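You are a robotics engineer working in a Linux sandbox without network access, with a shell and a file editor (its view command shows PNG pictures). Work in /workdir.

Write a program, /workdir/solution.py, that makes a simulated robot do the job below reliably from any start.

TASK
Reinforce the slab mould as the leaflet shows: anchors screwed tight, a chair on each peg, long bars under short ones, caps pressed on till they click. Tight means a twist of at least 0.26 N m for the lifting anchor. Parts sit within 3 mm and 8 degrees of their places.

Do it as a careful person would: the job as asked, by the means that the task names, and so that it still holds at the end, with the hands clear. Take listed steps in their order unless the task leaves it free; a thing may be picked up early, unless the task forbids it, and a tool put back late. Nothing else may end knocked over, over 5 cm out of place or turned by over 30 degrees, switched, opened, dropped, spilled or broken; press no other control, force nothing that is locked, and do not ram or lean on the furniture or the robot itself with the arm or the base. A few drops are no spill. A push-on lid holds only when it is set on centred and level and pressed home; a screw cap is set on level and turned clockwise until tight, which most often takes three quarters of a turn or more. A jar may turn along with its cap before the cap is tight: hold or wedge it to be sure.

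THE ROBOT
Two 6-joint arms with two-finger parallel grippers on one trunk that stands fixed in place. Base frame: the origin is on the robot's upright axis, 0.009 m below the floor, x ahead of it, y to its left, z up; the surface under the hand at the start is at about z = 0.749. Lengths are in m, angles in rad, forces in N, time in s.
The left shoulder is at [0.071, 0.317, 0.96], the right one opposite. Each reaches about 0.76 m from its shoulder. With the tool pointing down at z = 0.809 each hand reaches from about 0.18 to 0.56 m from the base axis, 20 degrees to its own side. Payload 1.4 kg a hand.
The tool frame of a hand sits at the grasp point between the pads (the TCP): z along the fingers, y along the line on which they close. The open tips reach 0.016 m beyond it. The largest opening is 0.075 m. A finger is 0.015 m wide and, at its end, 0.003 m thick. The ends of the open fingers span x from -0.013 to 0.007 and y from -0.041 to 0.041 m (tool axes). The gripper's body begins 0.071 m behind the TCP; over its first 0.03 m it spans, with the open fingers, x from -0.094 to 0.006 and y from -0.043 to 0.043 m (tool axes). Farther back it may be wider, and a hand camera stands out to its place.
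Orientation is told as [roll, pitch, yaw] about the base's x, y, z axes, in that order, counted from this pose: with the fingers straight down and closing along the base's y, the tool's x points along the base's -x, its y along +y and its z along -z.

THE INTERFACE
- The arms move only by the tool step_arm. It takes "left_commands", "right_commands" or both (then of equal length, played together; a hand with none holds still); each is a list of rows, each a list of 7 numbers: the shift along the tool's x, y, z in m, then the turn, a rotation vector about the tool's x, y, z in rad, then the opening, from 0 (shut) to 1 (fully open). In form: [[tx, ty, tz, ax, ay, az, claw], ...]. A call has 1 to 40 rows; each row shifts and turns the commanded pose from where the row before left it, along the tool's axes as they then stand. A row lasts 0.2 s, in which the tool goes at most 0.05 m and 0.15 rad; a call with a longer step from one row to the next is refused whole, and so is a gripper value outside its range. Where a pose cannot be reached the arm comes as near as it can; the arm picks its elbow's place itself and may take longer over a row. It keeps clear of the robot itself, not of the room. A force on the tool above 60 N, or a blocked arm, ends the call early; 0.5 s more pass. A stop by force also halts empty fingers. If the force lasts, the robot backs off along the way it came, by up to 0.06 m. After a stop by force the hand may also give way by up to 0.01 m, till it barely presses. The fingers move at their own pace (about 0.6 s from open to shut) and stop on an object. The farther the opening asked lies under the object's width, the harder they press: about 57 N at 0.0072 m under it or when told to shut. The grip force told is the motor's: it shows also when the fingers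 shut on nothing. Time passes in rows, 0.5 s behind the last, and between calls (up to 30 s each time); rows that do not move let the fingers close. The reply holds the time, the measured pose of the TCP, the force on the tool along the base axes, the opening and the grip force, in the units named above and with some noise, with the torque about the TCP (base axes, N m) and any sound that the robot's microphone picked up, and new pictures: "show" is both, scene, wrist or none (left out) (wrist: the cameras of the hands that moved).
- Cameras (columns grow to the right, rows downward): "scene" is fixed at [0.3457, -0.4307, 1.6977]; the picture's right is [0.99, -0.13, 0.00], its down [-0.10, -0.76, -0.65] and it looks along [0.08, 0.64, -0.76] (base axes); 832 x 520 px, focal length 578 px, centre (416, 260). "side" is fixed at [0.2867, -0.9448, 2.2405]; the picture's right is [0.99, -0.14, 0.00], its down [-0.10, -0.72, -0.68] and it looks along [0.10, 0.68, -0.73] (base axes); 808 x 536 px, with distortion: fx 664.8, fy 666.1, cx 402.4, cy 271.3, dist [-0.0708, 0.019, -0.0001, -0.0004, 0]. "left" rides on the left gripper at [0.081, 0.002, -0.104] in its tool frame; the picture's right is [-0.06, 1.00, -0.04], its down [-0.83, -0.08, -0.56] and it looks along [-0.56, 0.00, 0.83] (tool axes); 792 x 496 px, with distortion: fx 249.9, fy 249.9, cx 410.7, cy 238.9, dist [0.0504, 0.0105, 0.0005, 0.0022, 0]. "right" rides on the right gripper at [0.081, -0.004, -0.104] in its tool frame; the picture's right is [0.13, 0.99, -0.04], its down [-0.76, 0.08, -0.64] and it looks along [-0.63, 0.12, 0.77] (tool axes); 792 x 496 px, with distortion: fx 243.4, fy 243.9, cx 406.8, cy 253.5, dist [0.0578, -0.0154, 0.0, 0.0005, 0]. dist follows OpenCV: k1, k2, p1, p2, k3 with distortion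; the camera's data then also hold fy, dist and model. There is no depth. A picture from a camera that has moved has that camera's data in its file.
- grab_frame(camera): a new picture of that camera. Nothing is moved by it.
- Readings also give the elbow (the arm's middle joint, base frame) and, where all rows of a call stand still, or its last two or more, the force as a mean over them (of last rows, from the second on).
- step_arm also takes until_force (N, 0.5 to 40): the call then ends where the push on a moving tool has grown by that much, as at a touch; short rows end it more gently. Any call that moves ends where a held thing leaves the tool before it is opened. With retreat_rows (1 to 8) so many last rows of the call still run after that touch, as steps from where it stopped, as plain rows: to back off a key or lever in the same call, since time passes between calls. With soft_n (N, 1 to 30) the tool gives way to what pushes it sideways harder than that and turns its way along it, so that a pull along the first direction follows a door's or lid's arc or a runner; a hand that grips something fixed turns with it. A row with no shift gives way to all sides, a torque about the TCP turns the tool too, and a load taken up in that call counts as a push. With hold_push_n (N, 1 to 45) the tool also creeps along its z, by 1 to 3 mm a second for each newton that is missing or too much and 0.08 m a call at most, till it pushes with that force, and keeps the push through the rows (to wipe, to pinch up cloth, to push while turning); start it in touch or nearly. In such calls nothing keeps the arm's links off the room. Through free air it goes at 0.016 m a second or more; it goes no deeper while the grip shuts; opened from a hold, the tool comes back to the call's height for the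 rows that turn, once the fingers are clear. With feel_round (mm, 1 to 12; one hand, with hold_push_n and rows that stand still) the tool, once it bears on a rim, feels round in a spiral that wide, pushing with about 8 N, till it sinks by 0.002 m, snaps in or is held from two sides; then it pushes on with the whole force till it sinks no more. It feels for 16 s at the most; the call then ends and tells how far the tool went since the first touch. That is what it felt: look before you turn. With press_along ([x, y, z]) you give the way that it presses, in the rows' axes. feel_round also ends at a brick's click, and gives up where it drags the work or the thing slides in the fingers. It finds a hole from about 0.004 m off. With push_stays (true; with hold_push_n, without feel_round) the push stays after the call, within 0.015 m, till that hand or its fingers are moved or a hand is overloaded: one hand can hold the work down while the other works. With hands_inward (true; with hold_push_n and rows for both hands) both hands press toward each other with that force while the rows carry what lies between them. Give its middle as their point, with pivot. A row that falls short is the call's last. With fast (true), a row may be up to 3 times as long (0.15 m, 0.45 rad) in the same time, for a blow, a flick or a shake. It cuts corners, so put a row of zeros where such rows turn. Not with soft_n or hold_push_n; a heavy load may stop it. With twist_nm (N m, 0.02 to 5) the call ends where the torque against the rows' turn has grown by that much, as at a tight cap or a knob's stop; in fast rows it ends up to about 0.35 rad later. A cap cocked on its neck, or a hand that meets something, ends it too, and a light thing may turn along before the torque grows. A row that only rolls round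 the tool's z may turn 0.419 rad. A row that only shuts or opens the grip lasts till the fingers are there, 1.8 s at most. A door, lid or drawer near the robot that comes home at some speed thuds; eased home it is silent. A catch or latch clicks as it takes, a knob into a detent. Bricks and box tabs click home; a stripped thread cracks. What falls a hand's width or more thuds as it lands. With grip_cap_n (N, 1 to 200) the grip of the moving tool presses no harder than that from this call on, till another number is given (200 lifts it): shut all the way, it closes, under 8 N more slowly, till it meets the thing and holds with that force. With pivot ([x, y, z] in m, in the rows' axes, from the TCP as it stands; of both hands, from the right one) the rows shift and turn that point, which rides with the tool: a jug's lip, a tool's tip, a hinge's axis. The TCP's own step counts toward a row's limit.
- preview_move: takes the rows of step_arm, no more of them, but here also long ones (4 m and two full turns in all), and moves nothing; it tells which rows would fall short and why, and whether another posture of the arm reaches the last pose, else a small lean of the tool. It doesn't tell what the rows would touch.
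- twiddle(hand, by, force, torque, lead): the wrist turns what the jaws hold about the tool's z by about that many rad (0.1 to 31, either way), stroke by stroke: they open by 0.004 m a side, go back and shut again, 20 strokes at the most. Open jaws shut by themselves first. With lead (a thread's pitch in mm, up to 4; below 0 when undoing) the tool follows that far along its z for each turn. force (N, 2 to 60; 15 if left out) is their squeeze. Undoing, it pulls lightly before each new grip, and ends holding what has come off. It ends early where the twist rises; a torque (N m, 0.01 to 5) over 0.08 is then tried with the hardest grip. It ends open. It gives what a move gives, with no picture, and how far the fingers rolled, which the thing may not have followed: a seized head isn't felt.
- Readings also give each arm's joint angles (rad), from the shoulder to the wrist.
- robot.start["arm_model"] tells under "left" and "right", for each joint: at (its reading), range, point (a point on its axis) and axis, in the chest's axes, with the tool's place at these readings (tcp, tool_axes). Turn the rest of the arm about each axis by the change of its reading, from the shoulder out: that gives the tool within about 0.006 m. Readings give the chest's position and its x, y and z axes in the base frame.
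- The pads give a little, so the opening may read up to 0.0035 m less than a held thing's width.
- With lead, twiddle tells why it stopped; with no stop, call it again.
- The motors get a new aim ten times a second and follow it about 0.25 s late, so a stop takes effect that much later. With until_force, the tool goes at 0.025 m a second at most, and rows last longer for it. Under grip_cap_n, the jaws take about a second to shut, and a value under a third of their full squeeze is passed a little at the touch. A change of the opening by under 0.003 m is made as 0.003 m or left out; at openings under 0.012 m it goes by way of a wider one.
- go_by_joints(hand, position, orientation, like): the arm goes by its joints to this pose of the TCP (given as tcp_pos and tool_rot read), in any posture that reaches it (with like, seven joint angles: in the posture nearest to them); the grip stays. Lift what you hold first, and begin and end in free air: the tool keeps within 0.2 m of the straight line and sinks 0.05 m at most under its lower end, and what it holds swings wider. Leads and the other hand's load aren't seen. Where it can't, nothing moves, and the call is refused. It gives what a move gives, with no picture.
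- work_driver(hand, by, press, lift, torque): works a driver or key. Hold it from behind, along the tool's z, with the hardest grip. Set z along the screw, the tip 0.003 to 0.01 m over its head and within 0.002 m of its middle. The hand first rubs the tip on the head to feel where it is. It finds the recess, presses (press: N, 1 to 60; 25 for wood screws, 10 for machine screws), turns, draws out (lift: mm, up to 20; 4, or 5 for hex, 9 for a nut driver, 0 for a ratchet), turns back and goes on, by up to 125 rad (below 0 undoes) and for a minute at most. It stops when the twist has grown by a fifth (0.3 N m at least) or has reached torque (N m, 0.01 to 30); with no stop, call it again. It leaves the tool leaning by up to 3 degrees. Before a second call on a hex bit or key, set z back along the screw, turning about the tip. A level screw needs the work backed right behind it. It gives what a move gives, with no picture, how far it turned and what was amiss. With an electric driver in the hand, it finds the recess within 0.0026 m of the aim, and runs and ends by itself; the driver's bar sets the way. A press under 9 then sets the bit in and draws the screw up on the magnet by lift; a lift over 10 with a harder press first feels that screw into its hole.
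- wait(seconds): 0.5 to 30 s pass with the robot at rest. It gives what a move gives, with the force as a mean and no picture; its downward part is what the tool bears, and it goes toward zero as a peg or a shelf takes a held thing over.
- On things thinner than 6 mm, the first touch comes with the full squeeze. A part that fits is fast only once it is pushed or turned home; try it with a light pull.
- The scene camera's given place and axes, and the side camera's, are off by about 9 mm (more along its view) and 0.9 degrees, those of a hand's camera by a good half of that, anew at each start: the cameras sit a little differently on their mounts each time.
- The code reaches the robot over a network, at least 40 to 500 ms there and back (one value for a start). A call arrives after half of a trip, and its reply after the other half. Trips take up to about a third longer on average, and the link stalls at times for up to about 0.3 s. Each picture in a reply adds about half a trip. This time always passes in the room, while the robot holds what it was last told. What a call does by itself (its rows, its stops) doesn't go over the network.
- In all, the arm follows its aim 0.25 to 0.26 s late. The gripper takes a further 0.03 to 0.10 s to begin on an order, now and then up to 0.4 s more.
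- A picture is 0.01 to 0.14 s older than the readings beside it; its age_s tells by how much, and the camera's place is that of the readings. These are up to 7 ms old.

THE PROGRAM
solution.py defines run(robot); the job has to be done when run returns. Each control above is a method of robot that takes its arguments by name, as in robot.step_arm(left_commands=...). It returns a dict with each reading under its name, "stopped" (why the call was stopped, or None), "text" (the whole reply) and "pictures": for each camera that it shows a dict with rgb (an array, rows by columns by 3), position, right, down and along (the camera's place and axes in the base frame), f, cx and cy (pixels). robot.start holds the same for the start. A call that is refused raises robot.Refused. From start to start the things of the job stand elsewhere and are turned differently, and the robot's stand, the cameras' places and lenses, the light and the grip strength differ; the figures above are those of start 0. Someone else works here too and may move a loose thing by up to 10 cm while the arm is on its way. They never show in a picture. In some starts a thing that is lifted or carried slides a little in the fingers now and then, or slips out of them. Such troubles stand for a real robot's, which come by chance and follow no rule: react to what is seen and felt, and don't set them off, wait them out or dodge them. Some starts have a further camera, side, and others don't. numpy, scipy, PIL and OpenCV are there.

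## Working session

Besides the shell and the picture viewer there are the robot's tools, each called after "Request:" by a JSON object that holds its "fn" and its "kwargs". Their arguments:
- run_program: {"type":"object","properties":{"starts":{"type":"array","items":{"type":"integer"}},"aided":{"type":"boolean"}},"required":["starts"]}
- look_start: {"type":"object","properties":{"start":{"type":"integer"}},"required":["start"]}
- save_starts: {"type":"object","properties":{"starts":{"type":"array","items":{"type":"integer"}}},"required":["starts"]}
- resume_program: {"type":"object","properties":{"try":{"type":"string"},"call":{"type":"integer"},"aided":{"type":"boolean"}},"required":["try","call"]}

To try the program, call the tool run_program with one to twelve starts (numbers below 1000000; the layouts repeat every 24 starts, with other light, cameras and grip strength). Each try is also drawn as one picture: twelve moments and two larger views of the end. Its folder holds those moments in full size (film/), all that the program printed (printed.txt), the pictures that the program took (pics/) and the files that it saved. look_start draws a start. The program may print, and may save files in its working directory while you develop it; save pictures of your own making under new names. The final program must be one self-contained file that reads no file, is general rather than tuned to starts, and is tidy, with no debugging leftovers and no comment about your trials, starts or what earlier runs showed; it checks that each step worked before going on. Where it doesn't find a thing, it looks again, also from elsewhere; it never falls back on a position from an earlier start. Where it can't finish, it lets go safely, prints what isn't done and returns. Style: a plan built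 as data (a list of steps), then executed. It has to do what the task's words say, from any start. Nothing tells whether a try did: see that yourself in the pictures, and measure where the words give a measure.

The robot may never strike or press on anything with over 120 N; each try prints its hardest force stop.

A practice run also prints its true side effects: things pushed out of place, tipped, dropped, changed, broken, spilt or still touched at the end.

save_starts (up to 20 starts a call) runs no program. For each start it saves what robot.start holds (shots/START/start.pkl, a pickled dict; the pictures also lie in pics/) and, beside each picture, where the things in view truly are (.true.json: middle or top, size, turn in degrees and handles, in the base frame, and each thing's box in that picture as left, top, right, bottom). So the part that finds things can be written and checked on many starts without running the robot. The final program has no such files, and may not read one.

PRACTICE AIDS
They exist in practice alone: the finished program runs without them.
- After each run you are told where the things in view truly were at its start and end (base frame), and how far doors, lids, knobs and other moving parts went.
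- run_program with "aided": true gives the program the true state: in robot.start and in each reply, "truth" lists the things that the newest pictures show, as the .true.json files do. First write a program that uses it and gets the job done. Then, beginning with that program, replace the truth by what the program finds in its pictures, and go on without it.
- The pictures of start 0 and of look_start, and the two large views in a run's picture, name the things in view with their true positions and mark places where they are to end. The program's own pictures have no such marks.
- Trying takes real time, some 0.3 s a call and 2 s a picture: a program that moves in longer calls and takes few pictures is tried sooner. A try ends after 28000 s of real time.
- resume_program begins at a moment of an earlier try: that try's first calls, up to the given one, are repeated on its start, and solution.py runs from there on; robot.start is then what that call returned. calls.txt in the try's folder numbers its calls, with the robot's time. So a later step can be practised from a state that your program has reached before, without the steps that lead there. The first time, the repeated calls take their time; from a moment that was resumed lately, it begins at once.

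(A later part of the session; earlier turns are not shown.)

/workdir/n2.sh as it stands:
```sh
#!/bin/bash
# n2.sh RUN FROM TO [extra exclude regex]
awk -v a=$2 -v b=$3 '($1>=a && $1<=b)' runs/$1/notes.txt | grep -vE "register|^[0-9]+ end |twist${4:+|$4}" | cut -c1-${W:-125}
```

```bash
cd /workdir && r=runs/042_start397; ls $r | head -30; cat $r/printed.txt; tail -5 $r/calls.txt; wc -l $r/notes.txt; ./n2.sh 042_start397 0 300 | cut -c1-200 | head -150
```

```text
log.pkl
notes.txt
pics
printed.txt
solution.py
state_0051.pkl
state_0233.pkl
tiles
Stopped: no way was found to get at the anchor. Not done: anchor at 0, 55 mm; chair at 60, 0 mm; chair at 60, -110 mm; chair at 60, 110 mm; chair at -60, 0 mm; chair at -60, -110 mm; chair at -60, 110 mm; long bar at 60, 0 mm; long bar at -60, 0 mm; short bar at 0, -110 mm; short bar at 0, 0 mm; short bar at 0, 110 mm; cap at 60, 0 mm; cap at 60, -110 mm; cap at 60, 110 mm; cap at -60, 0 mm; cap at -60, -110 mm; cap at -60, 110 mm.
345 runs/042_start397/notes.txt
51 search [] [('anchor', 0.24), ('anchor', 0.22), ('chair', 0.18)]
51 STEP 0 anchor at 0, -55 mm cpu 92.14
51 LEG left inf True [0.628 0.14 0.755] [0.429 0.198 0.791]
51 PUSH 2.35 left [0.628 0.14 0.755] [-0.2 1.1 1.0 0.7 0.1 -1.8] [0.043 0.042 -0]
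54 sight anchor 0.56 162 [-1.8 1.7 0.0 -0.0 -0.0 -23.5]
55 servo 0.00 [-0.0 -2.7 2.9 -4.7 -8.4 0.2] [-9.6 1.9 0.5]
56 servo 0.00 [-2.7 0.2 -3.2 0.1 8.1 2.4] [-2.0 -0.1 -0.9]
57 servo 0.00 [-0.9 -0.5 1.4 1.4 -2.7 -2.7] [-0.3 -0.2 0.1]
58 servo 0.00 [-0.7 -0.4 0.1 1.3 2.5 1.0] [-1.9 -0.3 1.3]
59 servo 0.00 [0.8 0.8 0.0 1.4 3.0 -2.0] [-9.6 1.2 0.6]
60 servo 0.00 [0.0 0.7 0.9 0.8 0.5 -2.1] [-1.6 0.3 1.1]
61 servo 5.50 [1.0 1.9 -0.3 5.8 -8.3 4.2] [0.1 -0.8 4.4]
62 drag [42.8 42.1 -0.0] [26.2 52.6 -28.3]
70 search ['anchor'] [('anchor', 0.61), ('anchor', 0.58), ('anchor', 0.5)]
72 search ['anchor'] [('anchor', 0.61), ('anchor', 0.58), ('anchor', 0.5)]
74 search ['anchor'] [('anchor', 0.48), ('anchor', 0.34), ('anchor', 0.33)]
76 search ['anchor'] [('anchor', 0.49), ('anchor', 0.46), ('anchor', 0.44)]
79 search ['anchor'] [('anchor', 0.46), ('anchor', 0.44), ('anchor', 0.38)]
81 search ['anchor'] [('anchor', 0.4), ('anchor', 0.38), ('anchor', 0.37)]
85 search ['anchor'] [('anchor', 0.38), ('anchor', 0.36), ('anchor', 0.33)]
87 search ['anchor'] [('anchor', 0.37), ('anchor', 0.36), ('anchor', 0.33)]
90 search ['anchor'] [('anchor', 0.38), ('anchor', 0.36), ('anchor', 0.33)]
92 search ['anchor'] [('anchor', 0.38), ('anchor', 0.33), ('anchor', 0.29)]
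94 search [] [('anchor', 0.39), ('anchor', 0.3), ('anchor', 0.27)]
94 LEG left inf True [0.225 0.2 0.755] [0.429 0.198 0.791]
94 ODD 2.40 left [0.225 0.2 0.755] [-0.4 0.0 2.9 -0.2 -0.4 0.8] [0 0 0]
96 sight anchor 0.86 215 [0.9 0.5 -0.1 0.0 0.0 -82.9]
97 servo 0.00 [-0.8 0.1 -0.4 1.5 1.5 1.5] [-1.6 -1.2 1.0]
98 servo 0.00 [0.4 0.8 -0.9 2.8 4.9 3.3] [-0.4 -1.4 2.7]
99 servo 0.00 [-1.0 -1.2 -0.2 -0.4 -4.0 -2.5] [0.6 1.2 1.1]
100 servo 0.00 [-2.4 0.5 -1.6 6.0 10.9 -3.5] [-2.4 0.9 0.7]
101 servo 0.00 [1.7 -0.5 1.9 -2.6 -9.8 -2.2] [1.2 -0.9 -2.0]
102 servo 0.00 [1.0 -0.3 1.1 -2.5 -8.4 -1.5] [0 0.9 1.3]
103 servo 0.00 [-0.443 0.203 0.511 -0.473 -0.633 1.4] [-0.3 0.7 0.7]
104 servo 0.00 [-0.4 1.1 -1.8 1.5 4.5 1.3] [-0.8 1.5 2.6]
105 servo 0.00 [-0.9 1.1 -1.1 1.6 5.1 1.3] [-0.8 0.4 2.2]
106 servo 0.00 [0.3 0.4 2.0 -2.8 -3.4 0.9] [-1.4 1.4 -0.4]
107 take 34.37
108 hold 35.90 0.75 200 [1.4 -1.3 16.0 -29.7 -548.6 -1.2]
108 LEG left 4.43 False None [0.406 0.289 0.777]
110 hold 35.90 0.85 201 [0.1 -0.5 0.4 -3.3 -7.8 0.6]
111 servo 0.00 [1.4 -0.8 -2.0 -9.5 -0.6 1.4] [0.1 -0.3 -1.2]
112 servo 0.00 [0.3 -0.4 -0.7 -6.8 3.8 0.8] [-0.1 0.7 -1.4]
113 servo 0.00 [0.0 0.5 0.8 -2.7 -0.4 0.7] [0.3 0.7 -0.9]
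113 hold 35.90 0.86 202 [0.1 -0.1 0.3 -4.7 -10.6 3.9]
114 servo 1 [-0.3 0.6 0.3 -0.0 -4.6 -2.2] [-3.2 1.0 1.3]
117 LEG right 3.44 False [0.406 0.289 0.777] [0.48 0.004 0.769]
121 sight anchor 0.39 159 [-12.0 -2.5 -0.1 -0.0 -0.0 27.3]
130 inspect anchor 0.22 583 [-3.5 0.0 -0.7 -13.8 -1.3 26.3]
130 TROUBLE the anchor is not where it was 
136 search [] [('anchor', 0.29), ('anchor', 0.2), ('anchor', 0.2)]
136 LEG left 4.99 False [0.392 0.288 0.777] [0.504 0.182 0.791]
138 sight anchor 0.79 179 [-0.071 -0.077 -0.024 -0 -0 0.871]
139 servo 0.00 [-0.1 -0.2 -2.4 -4.6 -4.0 -0.8] [-3.0 2.7 0.8]
140 servo 0.00 [0.0 0.3 -0.0 -2.5 1.7 -1.7] [1.0 0.9 1.2]
141 servo 0.00 [-0.1 0.2 0.8 -1.0 2.5 -3.1] [-0.4 0.6 1.3]
142 servo 0.00 [-1.1 0.6 -1.0 3.6 4.0 3.5] [-2.3 2.4 0.4]
143 servo 0.00 [-0.1 0.2 -0.3 2.0 0.1 2.8] [1.6 -0.2 -1.2]
144 servo 0.00 [1.8 -0.0 3.1 -2.2 -11.4 0.9] [1.7 -0.3 1.6]
145 servo 0.00 [-2.0 0.7 -0.9 5.8 8.8 0.1] [-0.1 0.6 0.1]
146 servo 0.00 [-1.6 0.5 -0.9 5.3 7.3 0.1] [0.6 -1.2 -0.4]
147 servo 0.00 [-1.5 0.5 -0.8 4.8 5.9 0.1] [1.2 -0.3 -0.9]
148 servo 0.00 [-0.1 -0.1 -0.1 0.5 2.4 -0.1] [2.3 -1.0 -1.9]
149 take 34.17
150 hold 35.90 0.85 191 [-0.9 -0.2 0.1 0.7 -4.8 -1.3]
152 hold 35.90 0.78 191 [-0.5 0.1 0.4 1.3 -5.5 -2.4]
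153 servo 0.00 [-0.6 0.5 -0.8 7.7 5.0 2.5] [1.1 0.7 0]
154 servo 0.00 [-1.4 1.0 -2.7 4.6 3.2 1.8] [0.5 -0.5 0.3]
155 servo 0.00 [-2.2 0.1 -1.9 0.1 9.2 -5.1] [-2.2 -0.5 -0.7]
155 hold 35.90 0.89 188 [0.1 -0.1 0.1 -0.1 -1.9 0.1]
156 servo 1 [0.1 0.4 1.2 -3.6 -4.9 0.3] [-2.0 0.6 -0.6]
159 LEG left 1.18 True [0.504 0.182 0.791] [0.429 0.198 0.791]
161 sight anchor 0.69 149 [0.1 1.7 -0.0 -0.0 -0.0 0.0]
162 servo 0.00 [-0.1 0.6 1.6 -9.1 -4.6 3.0] [4.0 -1.4 1.8]
163 servo 0.00 [-0.3 0.9 -0.2 2.9 1.3 2.2] [-3.9 1.5 0.2]
164 servo 0.00 [0.1 0.5 -0.9 1.3 -0.6 -2.0] [1.4 -0.6 1.2]
165 servo 0.00 [-0.4 0.7 -1.2 4.2 9.6 0.9] [-2.1 0.8 0.8]
166 servo 0.00 [0.3 0.4 -1.3 -0.5 -2.5 1.1] [0 -0.2 -1.0]
167 take 34.37
168 hold 36.10 0.86 148 [-0.4 0.1 0.3 0.6 -19.9 0.0]
171 hold 36.10 0.97 146 [-0.0 0.1 0.3 -0.9 -4.6 -0.0]
172 servo 0.00 [-0.0 0.5 0.5 7.0 -1.2 -6.5] [-2.1 -0.4 -0.5]
173 servo 0.00 [-1.7 1.1 -0.3 4.0 0.6 0.5] [2.8 -0.4 -1.1]
174 servo 0.00 [-0.2 0.4 0.1 0.6 -1.5 0.5] [0.2 -0.5 -1.0]
174 hold 36.10 0.95 149 [-0.1 0.0 0.2 -0.5 1.7 -0.0]
175 servo 0.00 [0.3 0.5 -0.5 -0.9 -2.4 0.5] [-3.2 0.6 -1.8]
176 servo 0.50 [-0.5 0.2 -0.6 -2.1 3.3 0.4] [0.4 -0.3 -0.2]
177 servo 3 [-0.6 0.2 0.4 -2.1 3.4 0.4] [1.2 -0.9 0.3]
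177 seat [-0.8 0.1 -1.6]
178 stroke 34 3.37 [-0.06 -0.6 0.07] [1.6 -0.8 0.0] [-0.793 0.803 -0.683] False
179 servo -7 [0.5 1.0 0.7 4.9 -1.8 2.1] [-5.2 0.4 -6.4]
179 pull [0.501 0.986 0.728] [-5.2 0.4 -6.4]
180 servo 2 [0.1 0.2 0.1 0.2 0.7 3.3] [0.4 -0.2 -2.2]
184 servo 0.00 [-0.2 -2.0 -1.3 -3.9 6.1 2.3] [3.7 0.1 -1.3]
185 take 34.17
186 stroke 33 3.29 [0.13 0.42 0.09] [3.9 -2.8 1.6] [-0.6 1.7 -0.8] False
190 servo 0.00 [0.2 -1.6 -1.3 -0.9 1.0 -4.8] [6.0 -1.8 -0.3]
191 take 34.17
192 stroke 33 3.29 [-0.11 -0.1 0.07] [2.8 -2.0 0.1] [-0.3 2.7 -1.3] False
196 servo 0.00 [0.4 -0.7 -1.6 -4.6 -0.4 -2.8] [6.3 -1.2 -0.5]
197 take 34.17
198 stroke 33 3.28 [-0.16 0.01 0.03] [2.7 -0.9 0.4] [-0.2 2.1 -1.3] False
202 servo 0.00 [-0.167 0.011 0.802 0.721 0.652 0.224] [3.2 -0.3 -1.0]
203 take 33.98
204 stroke 33 3.29 [0.07 0.21 0.05] [4.0 -1.7 -0.6] [-0.2 2.6 -0.9] False
208 servo 0.00 [0.4 -0.6 -0.0 -0.8 4.8 -1.7] [0.6 -0.7 0]
209 take 33.98
210 stroke 33 3.29 [0.03 0.26 0.12] [5.2 -1.6 0.3] [-0.1 2.6 -1.2] False
214 servo 0.00 [0.8 0.7 0.2 -1.6 -4.8 0.1] [5.6 -0.8 -1.6]
215 take 34.17
216 stroke 33 3.28 [0.16 0.38 0.07] [5.1 -2.8 0.7] [-0.3 3.0 -0.9] False
220 servo 0.00 [-0.3 -0.4 -0.1 -3.2 1.2 -2.8] [2.6 -1.5 -1.8]
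221 take 33.98
222 TEXT step_arm stopped in row 23 (left hand): the torque grew by the amount asked; the commanded pose is now the measured 
225 servo 2 [-1.9 0.2 -0.5 -4.4 -0.3 28.9] [-4.4 2.0 -0.3]
226 servo 2 [-1.8 0.2 -0.2 -1.5 2.5 71.9] [-2.9 0.5 -0.6]
226 stroke 33 2.03 [-0.02 -0.43 0.56] [-2.9 0.5 -0.6] [-2.5 1.4 -0.2] True
233 inspect anchor 0.76 507 [-0.0 0.1 -1.2 2.4 -5.5 0.0]
233 SITS anchor [-0.0 0.1 -1.2 2.4 -5.5 0.0]
233 STEP 1 anchor at 0, 55 mm cpu 174.43
233 LEG left inf True [0.619 0.148 0.755] [0.43 0.314 0.791]
233 PUSH 3.10 left [0.619 0.148 0.755] [-0.287 1.1 0.884 0.807 -0.218 1.4] [0.035 0.083 -0]
235 sight anchor 0.83 182 [-0.8 -0.5 0.0 0.0 0.0 4.1]
236 servo 0.00 [-2.5 -2.7 -4.4 7.1 7.5 -9.6] [-8.0 1.4 0.1]
237 servo 0.00 [1.6 -1.2 1.4 -1.5 -2.0 0.6] [-7.4 1.4 0.2]
238 servo 0.00 [2.0 -0.6 3.2 -2.5 -9.1 -0.5] [-1.0 0.1 1.5]
238 sight anchor 0.82 208 [0.582 0.044 0.014 0 0 -0.077]
239 servo 0.00 [0.2 -0.3 2.1 -1.1 -4.3 -0.3] [-2.9 0.5 0.2]
240 servo 0.00 [0.9 0.6 0.4 -0.7 -2.6 2.2] [-6.4 2.4 0.5]
241 servo 0.00 [0.6 0.5 1.1 -1.0 -3.7 2.2] [-0.8 -0.6 1.5]
242 servo 5.50 [-1.4 1.0 -0.8 4.3 13.4 1.0] [-1.5 -0.2 5.7]
243 drag [35.1 82.9 -0.0] [17.9 97.6 -28.8]
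251 search [] [('anchor', 0.35), ('anchor', 0.31), ('anchor', 0.28)]
251 LEG left inf True [0.606 0.166 0.755] [0.43 0.314 0.791]
251 PUSH 4.63 left [0.606 0.166 0.755] [-0.237 1.1 0.885 0.709 0.024 -0.243] [0.018 0.018 -0]
253 sight anchor 0.00 0 [0 0 0 0 0 0]
260 inspect anchor 0.64 466 [-0.2 -0.0 0.2 3.6 0.5 1.1]
263 servo 0.00 [-1.3 -1.0 -0.3 -0.8 -1.5 -6.4] [3.2 -1.1 0.3]
264 servo 0.00 [-0.8 0.2 2.2 -0.8 -4.0 -2.6] [-3.4 0.6 1.1]
265 servo 0.00 [-0.7 1.2 1.0 -0.3 -0.3 -1.8] [-0.9 0.8 1.2]
265 sight anchor 0.00 0 [0 0 0 0 0 0]
266 servo 0.00 [-2.8 1.5 -2.2 1.9 13.5 0.6] [-5.8 1.8 -0.6]
267 servo 0.00 [0.7 0.1 1.7 -0.3 -0.1 3.0] [0.8 0.5 -0.9]
268 servo 0.00 [2.9 0.3 3.1 -1.5 -5.3 3.0] [4.8 -1.0 0.1]
269 servo 0.00 [2.6 0.4 2.1 -1.9 -7.1 2.5] [-2.4 0.8 -0.2]
270 servo 0.00 [1.9 0.1 -1.2 -2.1 -7.1 2.2] [5.2 -1.4 0.5]
271 servo 0.00 [1.8 0.2 -1.2 -1.3 -6.8 0.6] [-0.8 0.4 -1.0]
272 servo 0.00 [1.8 0.1 -1.1 -1.8 -6.6 1.9] [9.0 -2.4 0.3]
273 servo 0.00 [-0.4 0.5 -1.4 0.5 3.0 1.6] [6.3 -1.0 -1.1]
274 servo 5.50 [-5.1 1.3 -11.4 7.0 15.9 2.6] [-4.1 2.3 3.6]tail: cannot open 'runs/042_start397/calls.txt' for reading: No such file or directory
```

```bash
cd /workdir && ./n2.sh 042_start397 274 290 | cut -c1-200 | head -20; ./n2.sh 042_start397 0 50 | cut -c1-200 | head -5; ls runs/042_start397/pics | sed -n '1,400p' | grep png | tr '\n' ' ' | cut -c1-2500; cat dev/pic.py; ls src; wc -l src/*
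```

```text
274 servo 5.50 [-5.1 1.3 -11.4 7.0 15.9 2.6] [-4.1 2.3 3.6]
275 drag [17.8 17.5 -0.0] [5.4 26.8 -23.2]
283 search [] [('anchor', 0.56), ('anchor', 0.4), ('anchor', 0.19)]
283 LEG left inf True [0.595 0.177 0.755] [0.43 0.314 0.791]
283 ODD inf left [0.595 0.177 0.755] [-0.1 1.0 1.1 0.7 0.1 -1.7] [0 0 0]
283 TROUBLE no way was found to get at the anchor 
283 LEG left inf True [0.595 0.177 0.755] [0.43 0.314 0.791]
283 ODD inf left [0.595 0.177 0.755] [-0.1 1.0 1.1 0.7 0.0 -1.7] [0 0 0]
283 TROUBLE no way was found to get at the anchor 
283 LEG left inf True [0.595 0.177 0.755] [0.43 0.314 0.791]
283 ODD inf left [0.595 0.177 0.755] [-0.288 1.2 0.788 0.938 -0.05 1.3] [0 0 0]
283 TROUBLE no way was found to get at the anchor 
283 LEG left inf True [0.595 0.177 0.755] [0.43 0.314 0.791]
283 ODD inf left [0.595 0.177 0.755] [-0.1 1.0 1.2 0.7 0.0 -1.7] [0 0 0]
283 TROUBLE no way was found to get at the anchor 
283 LEG left inf True [0.595 0.177 0.755] [0.43 0.314 0.791]
283 ODD inf left [0.595 0.177 0.755] [-0.253 1.1 1.0 0.771 -0.054 1.3] [0 0 0]
283 TROUBLE no way was found to get at the anchor 
283 LEG left inf True [0.595 0.177 0.755] [0.43 0.314 0.791]
283 ODD inf left [0.595 0.177 0.755] [-0.1 1.1 1.1 0.7 0.0 -1.7] [0 0 0]
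000_left.png 000_right.png 000_scene.png 000_side.png 003_left.png 003_right.png 004_left.png 004_right.png 006_left.png 006_right.png 007_left.png 007_right.png 009_left.png 009_right.png 011_left.png 011_right.png 012_left.png 012_right.png 014_left.png 014_right.png 015_left.png 015_right.png 017_left.png 017_right.png 018_left.png 018_right.png 024_left.png 027_left.png 030_left.png 033_left.png 037_right.png 040_right.png 043_right.png 045_right.png 050_left.png 053_left.png 056_left.png 060_right.png 063_right.png 067_left.png 070_left.png 074_right.png 078_left.png 091_left.png 094_left.png 096_left.png 099_left.png 101_left.png 103_left.png 107_left.png 109_left.png 114_right.png 117_right.png 120_left.png 123_left.png 125_left.png 128_left.png 140_left.png 143_left.png 146_left.png 155_right.png 159_left.png 161_left.png 165_left.png 167_left.png 169_left.png 171_left.png 174_left.png 186_left.png 188_left.png 191_left.png 198_left.png 205_left.png 209_left.png 212_left.png 270_left.png 273_left.png 275_left.png 277_left.png 280_left.png 290_left.png 292_left.png 294_left.png 297_left.png 299_left.png 301_left.png 304_left.png 306_left.png 309_left.png 324_left.png 326_left.png 328_left.png 
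# pic.py RUN call [call...] : hand-camera pictures of those calls
from rp import *
run=sorted(glob.glob('/workdir/runs/'+sys.argv[1]+'*'))[-1].split('/')[-1]; W=list(map(int,sys.argv[2:])); T=[]
for i,(n,k,r) in enumerate(log(run)):
    if i in W and isinstance(r,dict):
        for c,p in dec(r)['pictures'].items():
            im=(255*(p['rgb']/255.)**.75).astype(np.uint8)[:430,130:690].copy(); cv2.putText(im,f'{i} {c}',(2,14),0,.5,(255,0,0)); T.append(im)
    if i>max(W): break
save(mont(T,min(len(T),2)))
s1_geometry.py
s2_arms.py
s3_view.py
s4_calibration.py
s5_things.py
s6_finding.py
s7_moving.py
s8a_planning.py
s8b_hands.py
s9_job.py
z_debug.py
   118 src/s1_geometry.py
   206 src/s2_arms.py
   147 src/s3_view.py
   206 src/s4_calibration.py
   205 src/s5_things.py
   244 src/s6_finding.py
   152 src/s7_moving.py
   357 src/s8a_planning.py
   414 src/s8b_hands.py
   298 src/s9_job.py
    55 src/z_debug.py
  2402 total
```

Request:
{"fn": "look_start", "kwargs": {"start": 397}}

```text
t: 0.0
left_tcp_pos: [0.2725, 0.1917, 1.0182]
left_tool_rot: [-0.007, 0.0, -0.005]
left_wrist_force: [0.2, -0.2, -0.3]
left_wrist_torque: [0.01, -0.01, -0.01]
left_finger_gap: 0.075
left_grasp_force: 0.0
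left_joint angles: [0.396, 0.03, 0.0, 1.644, 1.466, 1.564, 0.393]
left_elbow: [0.086, 0.2891, 1.2242]
right_tcp_pos: [0.2836, -0.428, 0.9904]
right_tool_rot: [-0.005, 0.007, -0.003]
right_wrist_force: [0.5, 0.6, -0.2]
right_wrist_torque: [0.01, 0.02, 0.0]
right_finger_gap: 0.075
right_grasp_force: 0.0
right_joint angles: [-0.442, 0.098, 0.0, 1.682, 1.365, 1.578, -0.438]
right_elbow: [0.1008, -0.3202, 1.2229]
chest position: [0.0001, 0.0, 0.96]
chest axes: [[1.0, -0.0004, 0.0], [0.0004, 1.0, 0.0], [0.0, 0.0, 1.0]]
pictures: runs/043_start397/pics/000_scene.png, runs/043_start397/pics/000_right.png, runs/043_start397/pics/000_left.png, runs/043_start397/pics/000_side.png
```

```bash
cd /workdir && cat src/s8a_planning.py
```

```text
# ---------------------------------------------------------------------------- choosing grasps

HOVER, OVERHEAD = 0.055, 0.048
LEAST_MARGIN = 0.004
SHORTEST_STROKE = 8
WIDTHS = {ANCHOR: (26, 34.2), CHAIR: (29, 31.4), CAP: (39.3, 39.3), LONG_BAR: (10, 10), SHORT_BAR: (10, 10)}
SPANS = {ANCHOR: (-28, 28), CHAIR: (-20, 21), CAP: (-8, 6.5), LONG_BAR: (-50, 50), SHORT_BAR: (-50, 50)}
DRAG_GAPS = {ANCHOR: 0, CHAIR: 0.011, CAP: 0, LONG_BAR: 0, SHORT_BAR: 0}
LONGEST_DRAG = 0.09
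LENS = np.array([0.081, 0, -0.104])


def holds_of(part):
    """The ways to hold a part, as its poses in the tool's frame, with the cost of each.

    The pads close across the part's axis, which passes them at some depth beyond the TCP. The pitch
    is the angle by which the fingers lean away from that axis. The part had better not crowd the camera.
    """
    all_round = np.arange(-20, 21) * 0.12
    if part.kind in BARS:
        along, spin, pitch, depth = grid([-32, 0, 32], [0], PI / 2 + np.arange(-3, 8) * 0.13, [8, 12.5]).T
        cost = np.abs(along) / 100 + (depth - 8) / 10
    elif part.kind is CHAIR:
        along, spin, pitch, depth = grid([-2, 13], np.arange(6) * PI / 12, all_round, [8]).T
        cost = (along + 2) / 25 + 0.3 * np.abs(spin - PI / 4)
    elif part.kind is CAP:
        along, spin, pitch, depth = grid([-4, 0, 2.5, 4.5], [0], all_round, [8]).T
        cost = np.abs(along) / 20
    else:
        along, spin, pitch, depth = grid([-6, 23], [0], all_round, [8]).T
        by_shank = np.where((pitch < -0.65) | (pitch > 1.25), 0, np.inf)
        cost = np.where(along < 0, by_shank, 1.0 * (np.abs(pitch) > 0.65))
    tools = shift(z=along * part.size) @ turn(2, spin) @ turn(1, PI - pitch) @ shift(z=-depth * MM)
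    cost += 2.5 * (part.solid.distance(apply(part.pose @ tools, LENS[None])[:, 0]) < 0.025)
    return inv(tools[cost < np.inf]), cost[cost < np.inf]


def raised(tools, height):
    """Tool poses lifted along the plane between the fingers."""
    closing = tools[..., :3, 1]
    return shift(*np.moveaxis(unit(UP - closing * closing[..., 2:]) * np.expand_dims(height, -1), -1, 0)) @ tools


def slant(tools):
    """The cost of tool poses that don't point straight down."""
    return np.where(tools[..., 2, 2] < -0.4, 1.2 * (1 + tools[..., 2, 2]) + 0.5 * np.abs(tools[..., 2, 1]), np.inf)


def strain(joints):
    """The cost of postures near a joint's limit or with a straight elbow, where the arm is least exact."""
    room = joint_room(joints)
    return np.where(room > 0.03, 4 * np.maximum(0.15 - room, 0) + 2 * np.maximum(0.8 - joints[..., 2], 0), np.inf)


@dataclass
class Touch:
    """How a hand is to be laid to a part, and at what cost.

    A part that it can't lift it is to drag some way, or to shove with a bar that it takes up as a stick.
    """
    arm: Arm
    part: Thing
    tool: np.ndarray
    cost: float
    opening: float = None
    drag: np.ndarray = field(default_factory=lambda: np.zeros(3))
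    stick: object = None


@dataclass
class Leg:
    """One carry on a part's way: its grasp, where the part is put, and the cost of the whole way."""
    grasp: Touch
    target: np.ndarray
    cost: float


def cheapest(options):
    return min(options, key=lambda option: option.cost)


class Planner:
    """Chooses grasps, and places to put a part down for another grasp."""

    def __init__(self, arms, bench):
        self.arms, self.bench = arms, bench
        self.random = np.random.default_rng(1)
        self.failed, self.origins = [], []

    @cached_property
    def limits(self):
        """The rectangle, square to the mould, round all that stood on the bench at first. There surely is a top."""
        bench = self.bench
        corners = [solid.corners for solid in bench.walls + bench.rack] + [part.middle for part in bench.parts]
        foot = bench.leaflet.corners[np.argsort(bench.leaflet.corners[:, 2])[:4]]
        bounds = np.quantile(apply(inv(bench.ground), np.vstack([*corners, foot])), [0, 1], 0)
        return box(bounds + [-UP, UP], bench.ground)

    def balls(self, arm, part, margin=LEAST_MARGIN):
        narrow, wide = np.array(WIDTHS[part.kind]) * part.size
        return hand_balls(arm, narrow + 2 * LEAST_MARGIN, wide + 2 * margin)

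    def opening(self, arm, part, tool):
        """An opening that leaves the fingers about as much room outside as inside."""
        for margin in (0.014, 0.011, 0.008, 0.006, LEAST_MARGIN):
            if self.bench.clearance(raised(tool[None], 0.003), self.balls(arm, part, margin), part)[0] > 0.6 * margin:
                break
        return WIDTHS[part.kind][1] * part.size + 2 * margin

    def misgiving(self, tools):
        """The extra cost of tool poses like those at which something has failed."""
        return sum(1.5 * (norm((tools - failed) * [1, 1, 1, 12], axis=(-2, -1)) < 0.6) for failed in self.failed)

    def costs(self, arm, tools, balls, but, steep=True):
        """The cost of taking each of some tool poses from above."""
        cost = slant(tools) if steep else np.zeros(tools.shape[:-2])
        for height, weight, least in ((0, 1, 0.0015), (HOVER, 0.2, 0.004)):
            fair = cost < np.inf
            poses = raised(tools[fair], height)
            joints = arm.joints_for(poses, rounds=2)
            extra = weight * strain(joints)
            able = extra < np.inf
            room = np.minimum(self.bench.clearance(poses[able], balls, but, most=0.02),
                              arm_room(self.bench, arm, joints[able], poses[able], balls))
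            extra[able] += np.where(room > least, (0.0035 / np.maximum(room, least)) ** 2, np.inf)
            cost[fair] += extra
        fair = cost < np.inf
        cost[fair] += 0.1 * strain(arm.joints_for(shift(z=OVERHEAD) @ tools[fair], rounds=2))
        return cost + self.misgiving(tools)

    def reach(self, arm, part, pose, holds, sweep=0):
        """For each hold, the cost and the tool pose of the best grasp of a part at a pose.

        With a sweep, the hand must be able to turn the part clockwise through so many of its twins.
        """
        tools = pose @ part.kind.twins @ inv(holds)[:, None]
        cost = self.costs(arm, tools, self.balls(arm, part), part)
        cost = np.max([np.roll(cost, step, 1) for step in range(sweep + 1)], 0)
        return cost.min(1), tools[np.arange(len(holds)), cost.argmin(1)]

    def best_sweep(self, arm, part, pose, holds, sweeps):
        """Cost, tool pose and sweep of the best grasp, where longer sweeps are worth some cost."""
        options = []
        for sweep in sweeps:
            cost, tools = self.reach(arm, part, pose, holds, sweep)
            options.append((cost.min() + 8 / (sweep + 1), tools[cost.argmin()], sweep))
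        return min(options, key=lambda option: option[0])

    def stages(self, part, tilts, count):
        """Some roomy places on the bench top and the mould's floor where a part could rest."""
        bench, tries = self.bench, 150 * count
        extents = np.array([[0.3, 0.55, 0], [*INNER * MM, 0]])[(self.random.random(tries) < 0.3).astype(int)]
        spots = bench.dropped(apply(bench.ground, self.random.uniform(-extents, extents)))
        rests = np.array([part.resting(np.zeros(3), 0, tilt).pose for tilt in tilts])
        poses = shift(*spots.T) @ turn(2, self.random.uniform(-PI, PI, tries)) @ self.random.choice(rests, tries)
        balls = part_balls(part, np.eye(4))
        points = apply(poses, balls[::3, :3])
        bumps = apply(bench.mould.pose, np.vstack([PEGS, STUDS]) * bench.size)[:, :2]
        poses = poses[(self.limits.distance(points).max(1) < -0.01) & (self.stretch(spots) < 0.54)
                      & (norm(points[:, :, None, :2] - bumps, axis=-1).min((1, 2)) > 0.018)]
        room = bench.clearance(shift(z=0.012) @ poses, balls, part, most=0.03)
        return poses[room > self.random.uniform(0.012, 0.026, len(poses))][:count]

    def perches(self, bar, count):
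        """Some places where a bar would lie across the mould's walls, even if it rolled a little."""
        bench, tries = self.bench, 40 * count
        radius, _, half = bar.solid.half
        spots = shift(*self.random.uniform(-INNER, INNER, (tries, 2)).T * bench.size, WALL_HEIGHT * bench.size + radius)
        poses = bench.mould.pose @ spots @ turn(2, self.random.uniform(0, PI, tries)) @ turn(1, PI / 2)
        along = np.outer([-half, half], np.arange(4, 15) / 16).ravel()
        under = apply(poses, grid([radius + MM], [-0.015, 0.015], along))
        borne = np.min([wall.distance(under) for wall in bench.walls], 0) < 0
        return poses[borne.reshape(tries, 4, -1).any(2).all(1)][:count]

    def berths(self, bar):
        """The free places outside of the mould from which such a bar has been taken."""
        others = self.bench.solids(but=bar)
        return [was.pose for was in self.origins if was.kind is bar.kind and not self.bench.in_mould(was.middle)
                and all(solid.distance(was.middle) > 0.01 for solid in others)]

    def stretch(self, points):
        """How far some points are from the nearer shoulder."""
        return np.min([norm((points - arm.base[:3, 3])[..., :2], axis=-1) for arm in self.arms], 0)

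    def next_leg(self, parts, goal):
        """The first carry of the cheapest way that takes one of some parts to a goal, maybe over stages."""
        part, carrier = parts[0], next((arm for arm in self.arms if arm.held), None)
        holds, own = holds_of(part)
        sweep = SHORTEST_STROKE * (part.kind is ANCHOR)

        def table(thing, pose, arms, holds):
            grasps = [self.reach(arm, thing, pose, holds, sweep * (pose is goal)) for arm in arms]
            cost, tools = map(np.array, zip(*grasps))
            if pose is goal:
                cost = 2 * cost + np.where((sweep > 0) & (holds[:, 2, 2] > -0.8), np.inf, 0)
            return cost, tools

        starts = [] if carrier else [table(thing, thing.pose, self.arms, holds) for thing in parts]
        stand_in = part if len(parts) == 1 else replace(part)
        stops, costs, laden = [], [], []
        for count, tilts, enough in ((0, [0], 3.6), (20, [0], 5.2), (40, [0], 6.5), (60, part.kind.tilts[:2], 0)):
            stages = self.perches(part, count) if count and part.kind in BARS else self.stages(stand_in, tilts, count)
            for pose in stages if count else [goal]:
                stops.append(pose)
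                costs.append(table(stand_in, pose, self.arms, holds)[0])
                laden += [table(part, pose, [carrier], carrier.hold[None])[0].item()] if carrier else []
            between = np.array([(row + costs + own).min((1, 2)) + 1 for row in costs])
            onward = np.r_[0, np.min(between + np.r_[0, between[0, 1:]], 1)[1:]]
            legs = [Leg(None, stop, 1 + cost + rest) for stop, cost, rest in zip(stops, laden, onward)]
            for thing, (cost, tools) in zip(parts, starts):
                total = 1 + cost + own + costs + onward[:, None, None]
                stop, arm, hold = peak(-total)
                grasp = Touch(self.arms[arm], thing, tools[arm, hold], cost[arm, hold])
                legs.append(Leg(grasp, stops[stop], total.min()))
            if cheapest(legs).cost < enough or starts and min(cost.min() for cost, _ in starts) == np.inf:
                break
        return cheapest(legs)

    def put_away(self, arm):
        """The leg to where a held part can be let go with the least fall, however it is held.

        If it can be, the mould is kept free and the part rests in its usual way. A bar goes back to the rack.
        """
        part = arm.held
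        poses = self.stages(part, part.kind.tilts[0] + PI * np.linspace(-1, 1, 41) ** 3, 200)
        lifts = 0.014 * self.random.random(len(poses)) ** 3
        falls = lifts - (poses[:, 2, :3] @ np.vstack(part.kind.pieces).T).min(1) * part.size
        upset = np.abs(np.arccos(poses[:, 2, 2].clip(-1, 1)) - part.kind.tilts[0]) > 0.5
        costs = 150 * (falls - falls.min(initial=1)) + 1.5 * self.bench.in_mould(poses[:, :3, 3]) + 2.5 * upset
        options = list(zip(shift(z=lifts) @ poses, costs))
        if part.kind in BARS:
            options += [(pose @ shift(z=slide), 20 * abs(slide) - 3)
                        for pose in self.berths(part) for slide in np.arange(-3, 4) * 0.01]
            options += [(pose, 3) for pose in self.perches(part, 40)]
        return cheapest(Leg(None, pose, cost + self.reach(arm, part, pose, arm.hold[None])[0].item())
                        for pose, cost in options)

    def breed(self, touch, propose, bounds):
        """A touch with the best tool pose that can be bred from random choices within some bounds.

        Propose gives the tool poses of some choices, and their own costs. A touch that lacks room costs 9 or more.
        """
        arm, part, drag = touch.arm, touch.part, touch.drag
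        balls = hand_balls(arm, touch.opening, touch.opening)
        stations = [(0, 0), (HOVER, 0), (0.015, 0), (0.035, 0)] + [(0, 1), (0, 0.33), (0, 0.67), (HOVER, 1)] * any(drag)
        choices = self.random.uniform(-bounds, bounds, (15000, len(bounds)))
        for spread in np.outer(0.8 ** np.arange(12), np.minimum(bounds / 4, 0.17)):
            tools, cost = propose(*choices.T)
            hidden = self.bench.hides(part.middle, (raised(tools, HOVER) @ arm.mount)[:, :3, 3])
            cost, room = cost + slant(tools) + self.misgiving(tools) + 0.7 * hidden, np.ones(len(cost))
            for height, share in stations:
                fair = np.flatnonzero((cost < np.inf) & (room > -0.012))
                poses = shift(*share * drag) @ raised(tools[fair], height)
                joints = arm.joints_for(poses, rounds=2)
                cost[fair] += strain(joints) / len(stations)
                able = cost[fair] < np.inf
                fair, poses, joints = fair[able], poses[able], joints[able]
                clearance = self.bench.clearance(poses, balls, part if drag.any() else None, most=0.008)
                room[fair] = np.min([room[fair], clearance, arm_room(self.bench, arm, joints, poses, balls)], 0)
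            cost += (0.003 / np.maximum(room, MM)) ** 2 + 3000 * np.maximum(MM - room, 0)
            best = choices[np.argsort(cost)[:np.clip((cost < np.inf).sum(), 1, 30)]]
            choices = np.vstack([best, self.random.normal(self.random.choice(best, 250), spread).clip(-bounds, bounds)])
        return replace(touch, tool=tools[cost.argmin()], cost=touch.cost + (cost.min() if cost.min() < 9 else np.inf))

    def awkward_grasps(self, part):
        """Grasps for a part that none of the usual holds fits. Their bite is how far its axis lies within the pads.

        A fallen chair is best taken from near its top, so that it can be stood up.
        """
        narrow, wide = np.array(WIDTHS[part.kind]) * part.size
        low, high = np.array(SPANS[part.kind]) * part.size
        line, fallen = np.linspace(low, high, 60), int(part.kind is CHAIR and part.axis[2] < 0.5)

        def propose(spin, pitch, lean, along, inset, aside):
            square = shift(inset, aside, along) @ turn(1, PI - pitch) @ shift(z=-0.008)
            x, _, z = np.moveaxis(apply(inv(square), np.outer(line, UP)) - FINGER[0, 2] * UP, -1, 0)
            within = np.min([FINGER[2, 0] - x, -z, 0.8 * (x + FINGER[2, 0]) - 0.6 * z], 0)
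            bite = np.minimum(within, np.minimum(line - low, high - line)).max(1)
            cost = (0.003 / np.maximum(bite, MM)) ** 2 + 3 * np.abs(lean) + fallen * np.abs(np.abs(pitch) - 1)
            return (part.pose @ turn(2, spin) @ shift(z=along) @ turn(0, lean) @ shift(z=-along) @ square,
                    np.where(bite > MM, cost, np.inf))

        bounds = np.array([4, 3, 0.4, high + 0.008, 0.012, 0.004])
        openings = [narrow + 0.008, wide + 0.011] + [wide + 0.022] * fallen
        return [self.breed(Touch(arm, part, None, 0, opening), propose, bounds)
                for arm in self.arms for opening in openings]

    def ways_out(self, part):
        """For each direction in which a part can slide, the best shift that way and its cost."""
        bench, balls, (holds, own) = self.bench, part_balls(part, np.eye(4)), holds_of(part)
        lengths = np.arange(1, 21) * 0.015
        for way in ring(1, 0, np.arange(16) * PI / 8) @ bench.ground[:3, :3].T:
            poses = shift(*np.outer(way, np.r_[0, lengths])) @ part.pose
            room = bench.clearance(shift(z=0.003) @ poses, balls, part)
            free = np.cumprod((room[1:] > min(room[0], 0.003) - MM) & (self.limits.distance(poses[1:, :3, 3]) < MM))
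            options = []
            for k in filter(free.item, (0, 1, 3, 5, 8, 11, 15, 19)):
                spot = poses[k + 1, :3, 3]
                cramped = max(0.07 - min(solid.distance(spot + 0.04 * UP) for solid in bench.tall), 0)
                far = max(self.stretch(spot) - 0.58, 0)
                grasp = min((self.reach(arm, part, poses[k + 1], holds)[0] + own).min() for arm in self.arms)
                options.append((min(grasp, 6 if k > 1 else 8) + 20 * (cramped + far) + 9 * lengths[k], lengths[k]))
                if grasp < 1.5:
                    break
            if options:
                yield way * min(options)[1], min(options)[0]

    def drags(self, part, way, cost):
        """Ways to drag a part toward a better place by its top: with both fingertips, or with one of an open hand."""
        top = part.top
        spread = np.eye(3)[:2] * 0.013 if abs(part.axis[2]) > 0.5 else np.outer([0.025, 0], part.axis)

        def propose(azimuth, tilt, yaw, *place):
            turns = turn(2, azimuth) @ turn(1, PI - tilt) @ turn(2, azimuth - yaw)
            corners = apply(turns, np.vstack(both_fingers(FINGER_AS_SEEN[0][:4], opening)[fingers]))
            weights = np.exp(-corners[..., 2:] / MM)
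            spots = top + np.transpose(place) @ spread - (corners * weights).sum(1) / weights.sum(1)
            return shift(*spots.T) @ turns, 2 * np.hypot(*place) ** 2

        for opening, fingers in ((DRAG_GAPS[part.kind], slice(2)), (0.052, slice(1)), (0.052, slice(1, 2))):
            for length, arm in itertools.product((LONGEST_DRAG, 0.025), self.arms):
                touch = Touch(arm, part, None, cost + 1.5 * (length < LONGEST_DRAG) + 3 * (fingers != slice(2)),
                              opening, way * min(1, length / norm(way)))
                yield touch, propose, np.array([2, 1.15, 4, 1, 1])

    def shoves(self, part, way, cost):
        """Ways to shove a part toward a better place with a bar that is held nearly upright, its foot leading."""
        bench, behind = self.bench, ((part.middle - np.vstack(part.pieces)) @ unit(way)).max() + 0.012
        spots = bench.dropped(part.middle + apply(turn(2, heading(way)), grid([-behind], [0, -0.004, 0.004], [0])))
        spot = spots[bench.clearance(shift(*spots.T), np.array([[0, 0, 0.01, 0]]), part, most=0.025).argmax()]
        bars, shares = [bar for bar in bench.loose if bar.kind in BARS], np.linspace(0, 1, int(norm(way) / 0.02) + 2)
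        for bar, arm, lean in itertools.product(bars, self.arms, (0, 0.25)):
            spin = np.cross(UP, lean * unit(spot - arm.base[:3, 3]) - 0.2 * unit(way))
            upright = nudged(shift(*spot), np.r_[0.007 * UP, spin]) @ shift(z=bar.solid.half[2])
            holds = np.array([hold for hold, own in zip(*holds_of(bar)) if own < 0.4])
            grasp, grasps = self.reach(arm, bar, bar.pose, holds)
            if grasp.min() > 3 or bench.clearance(upright[None], part_balls(bar, np.eye(4)), bar)[0] < 0.004:
                continue
            tools, balls = upright @ bar.kind.twins @ inv(holds)[:, None], self.balls(arm, bar) + [0, 0, 0, 0.008]
            stations = [self.costs(arm, shift(*share * way) @ tools, balls, bar, steep=False) for share in shares]
            total = (np.maximum.accumulate(stations) + (grasp + 8 * (1 - shares[:, None]))[..., None])[1:]
            last, hold, twin = peak(-total)
            yield Touch(arm, part, tools[hold, twin], cost + lean + total.min(), None, way * shares[1 + last],
                        Touch(arm, bar, grasps[hold], grasp[hold]))

    def last_resort(self, part):
        """The best way to get at a part that lies badly: an awkward grasp, a shove or a drag, which may tip a chair."""
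        best = cheapest(self.awkward_grasps(part))
        for way, cost in sorted(self.ways_out(part), key=lambda way: way[1])[:4] if best.cost > 2.7 else []:
            if part.kind not in BARS and cost + 1 < best.cost:
                best = cheapest([best, *self.shoves(part, way, cost + 1)])
            for touch, propose, bounds in self.drags(part, way, cost + (3 if part.kind is CHAIR else -1)):
                if touch.cost + 1 < best.cost:
                    best = cheapest([best, self.breed(touch, propose, bounds)])
        return best
```

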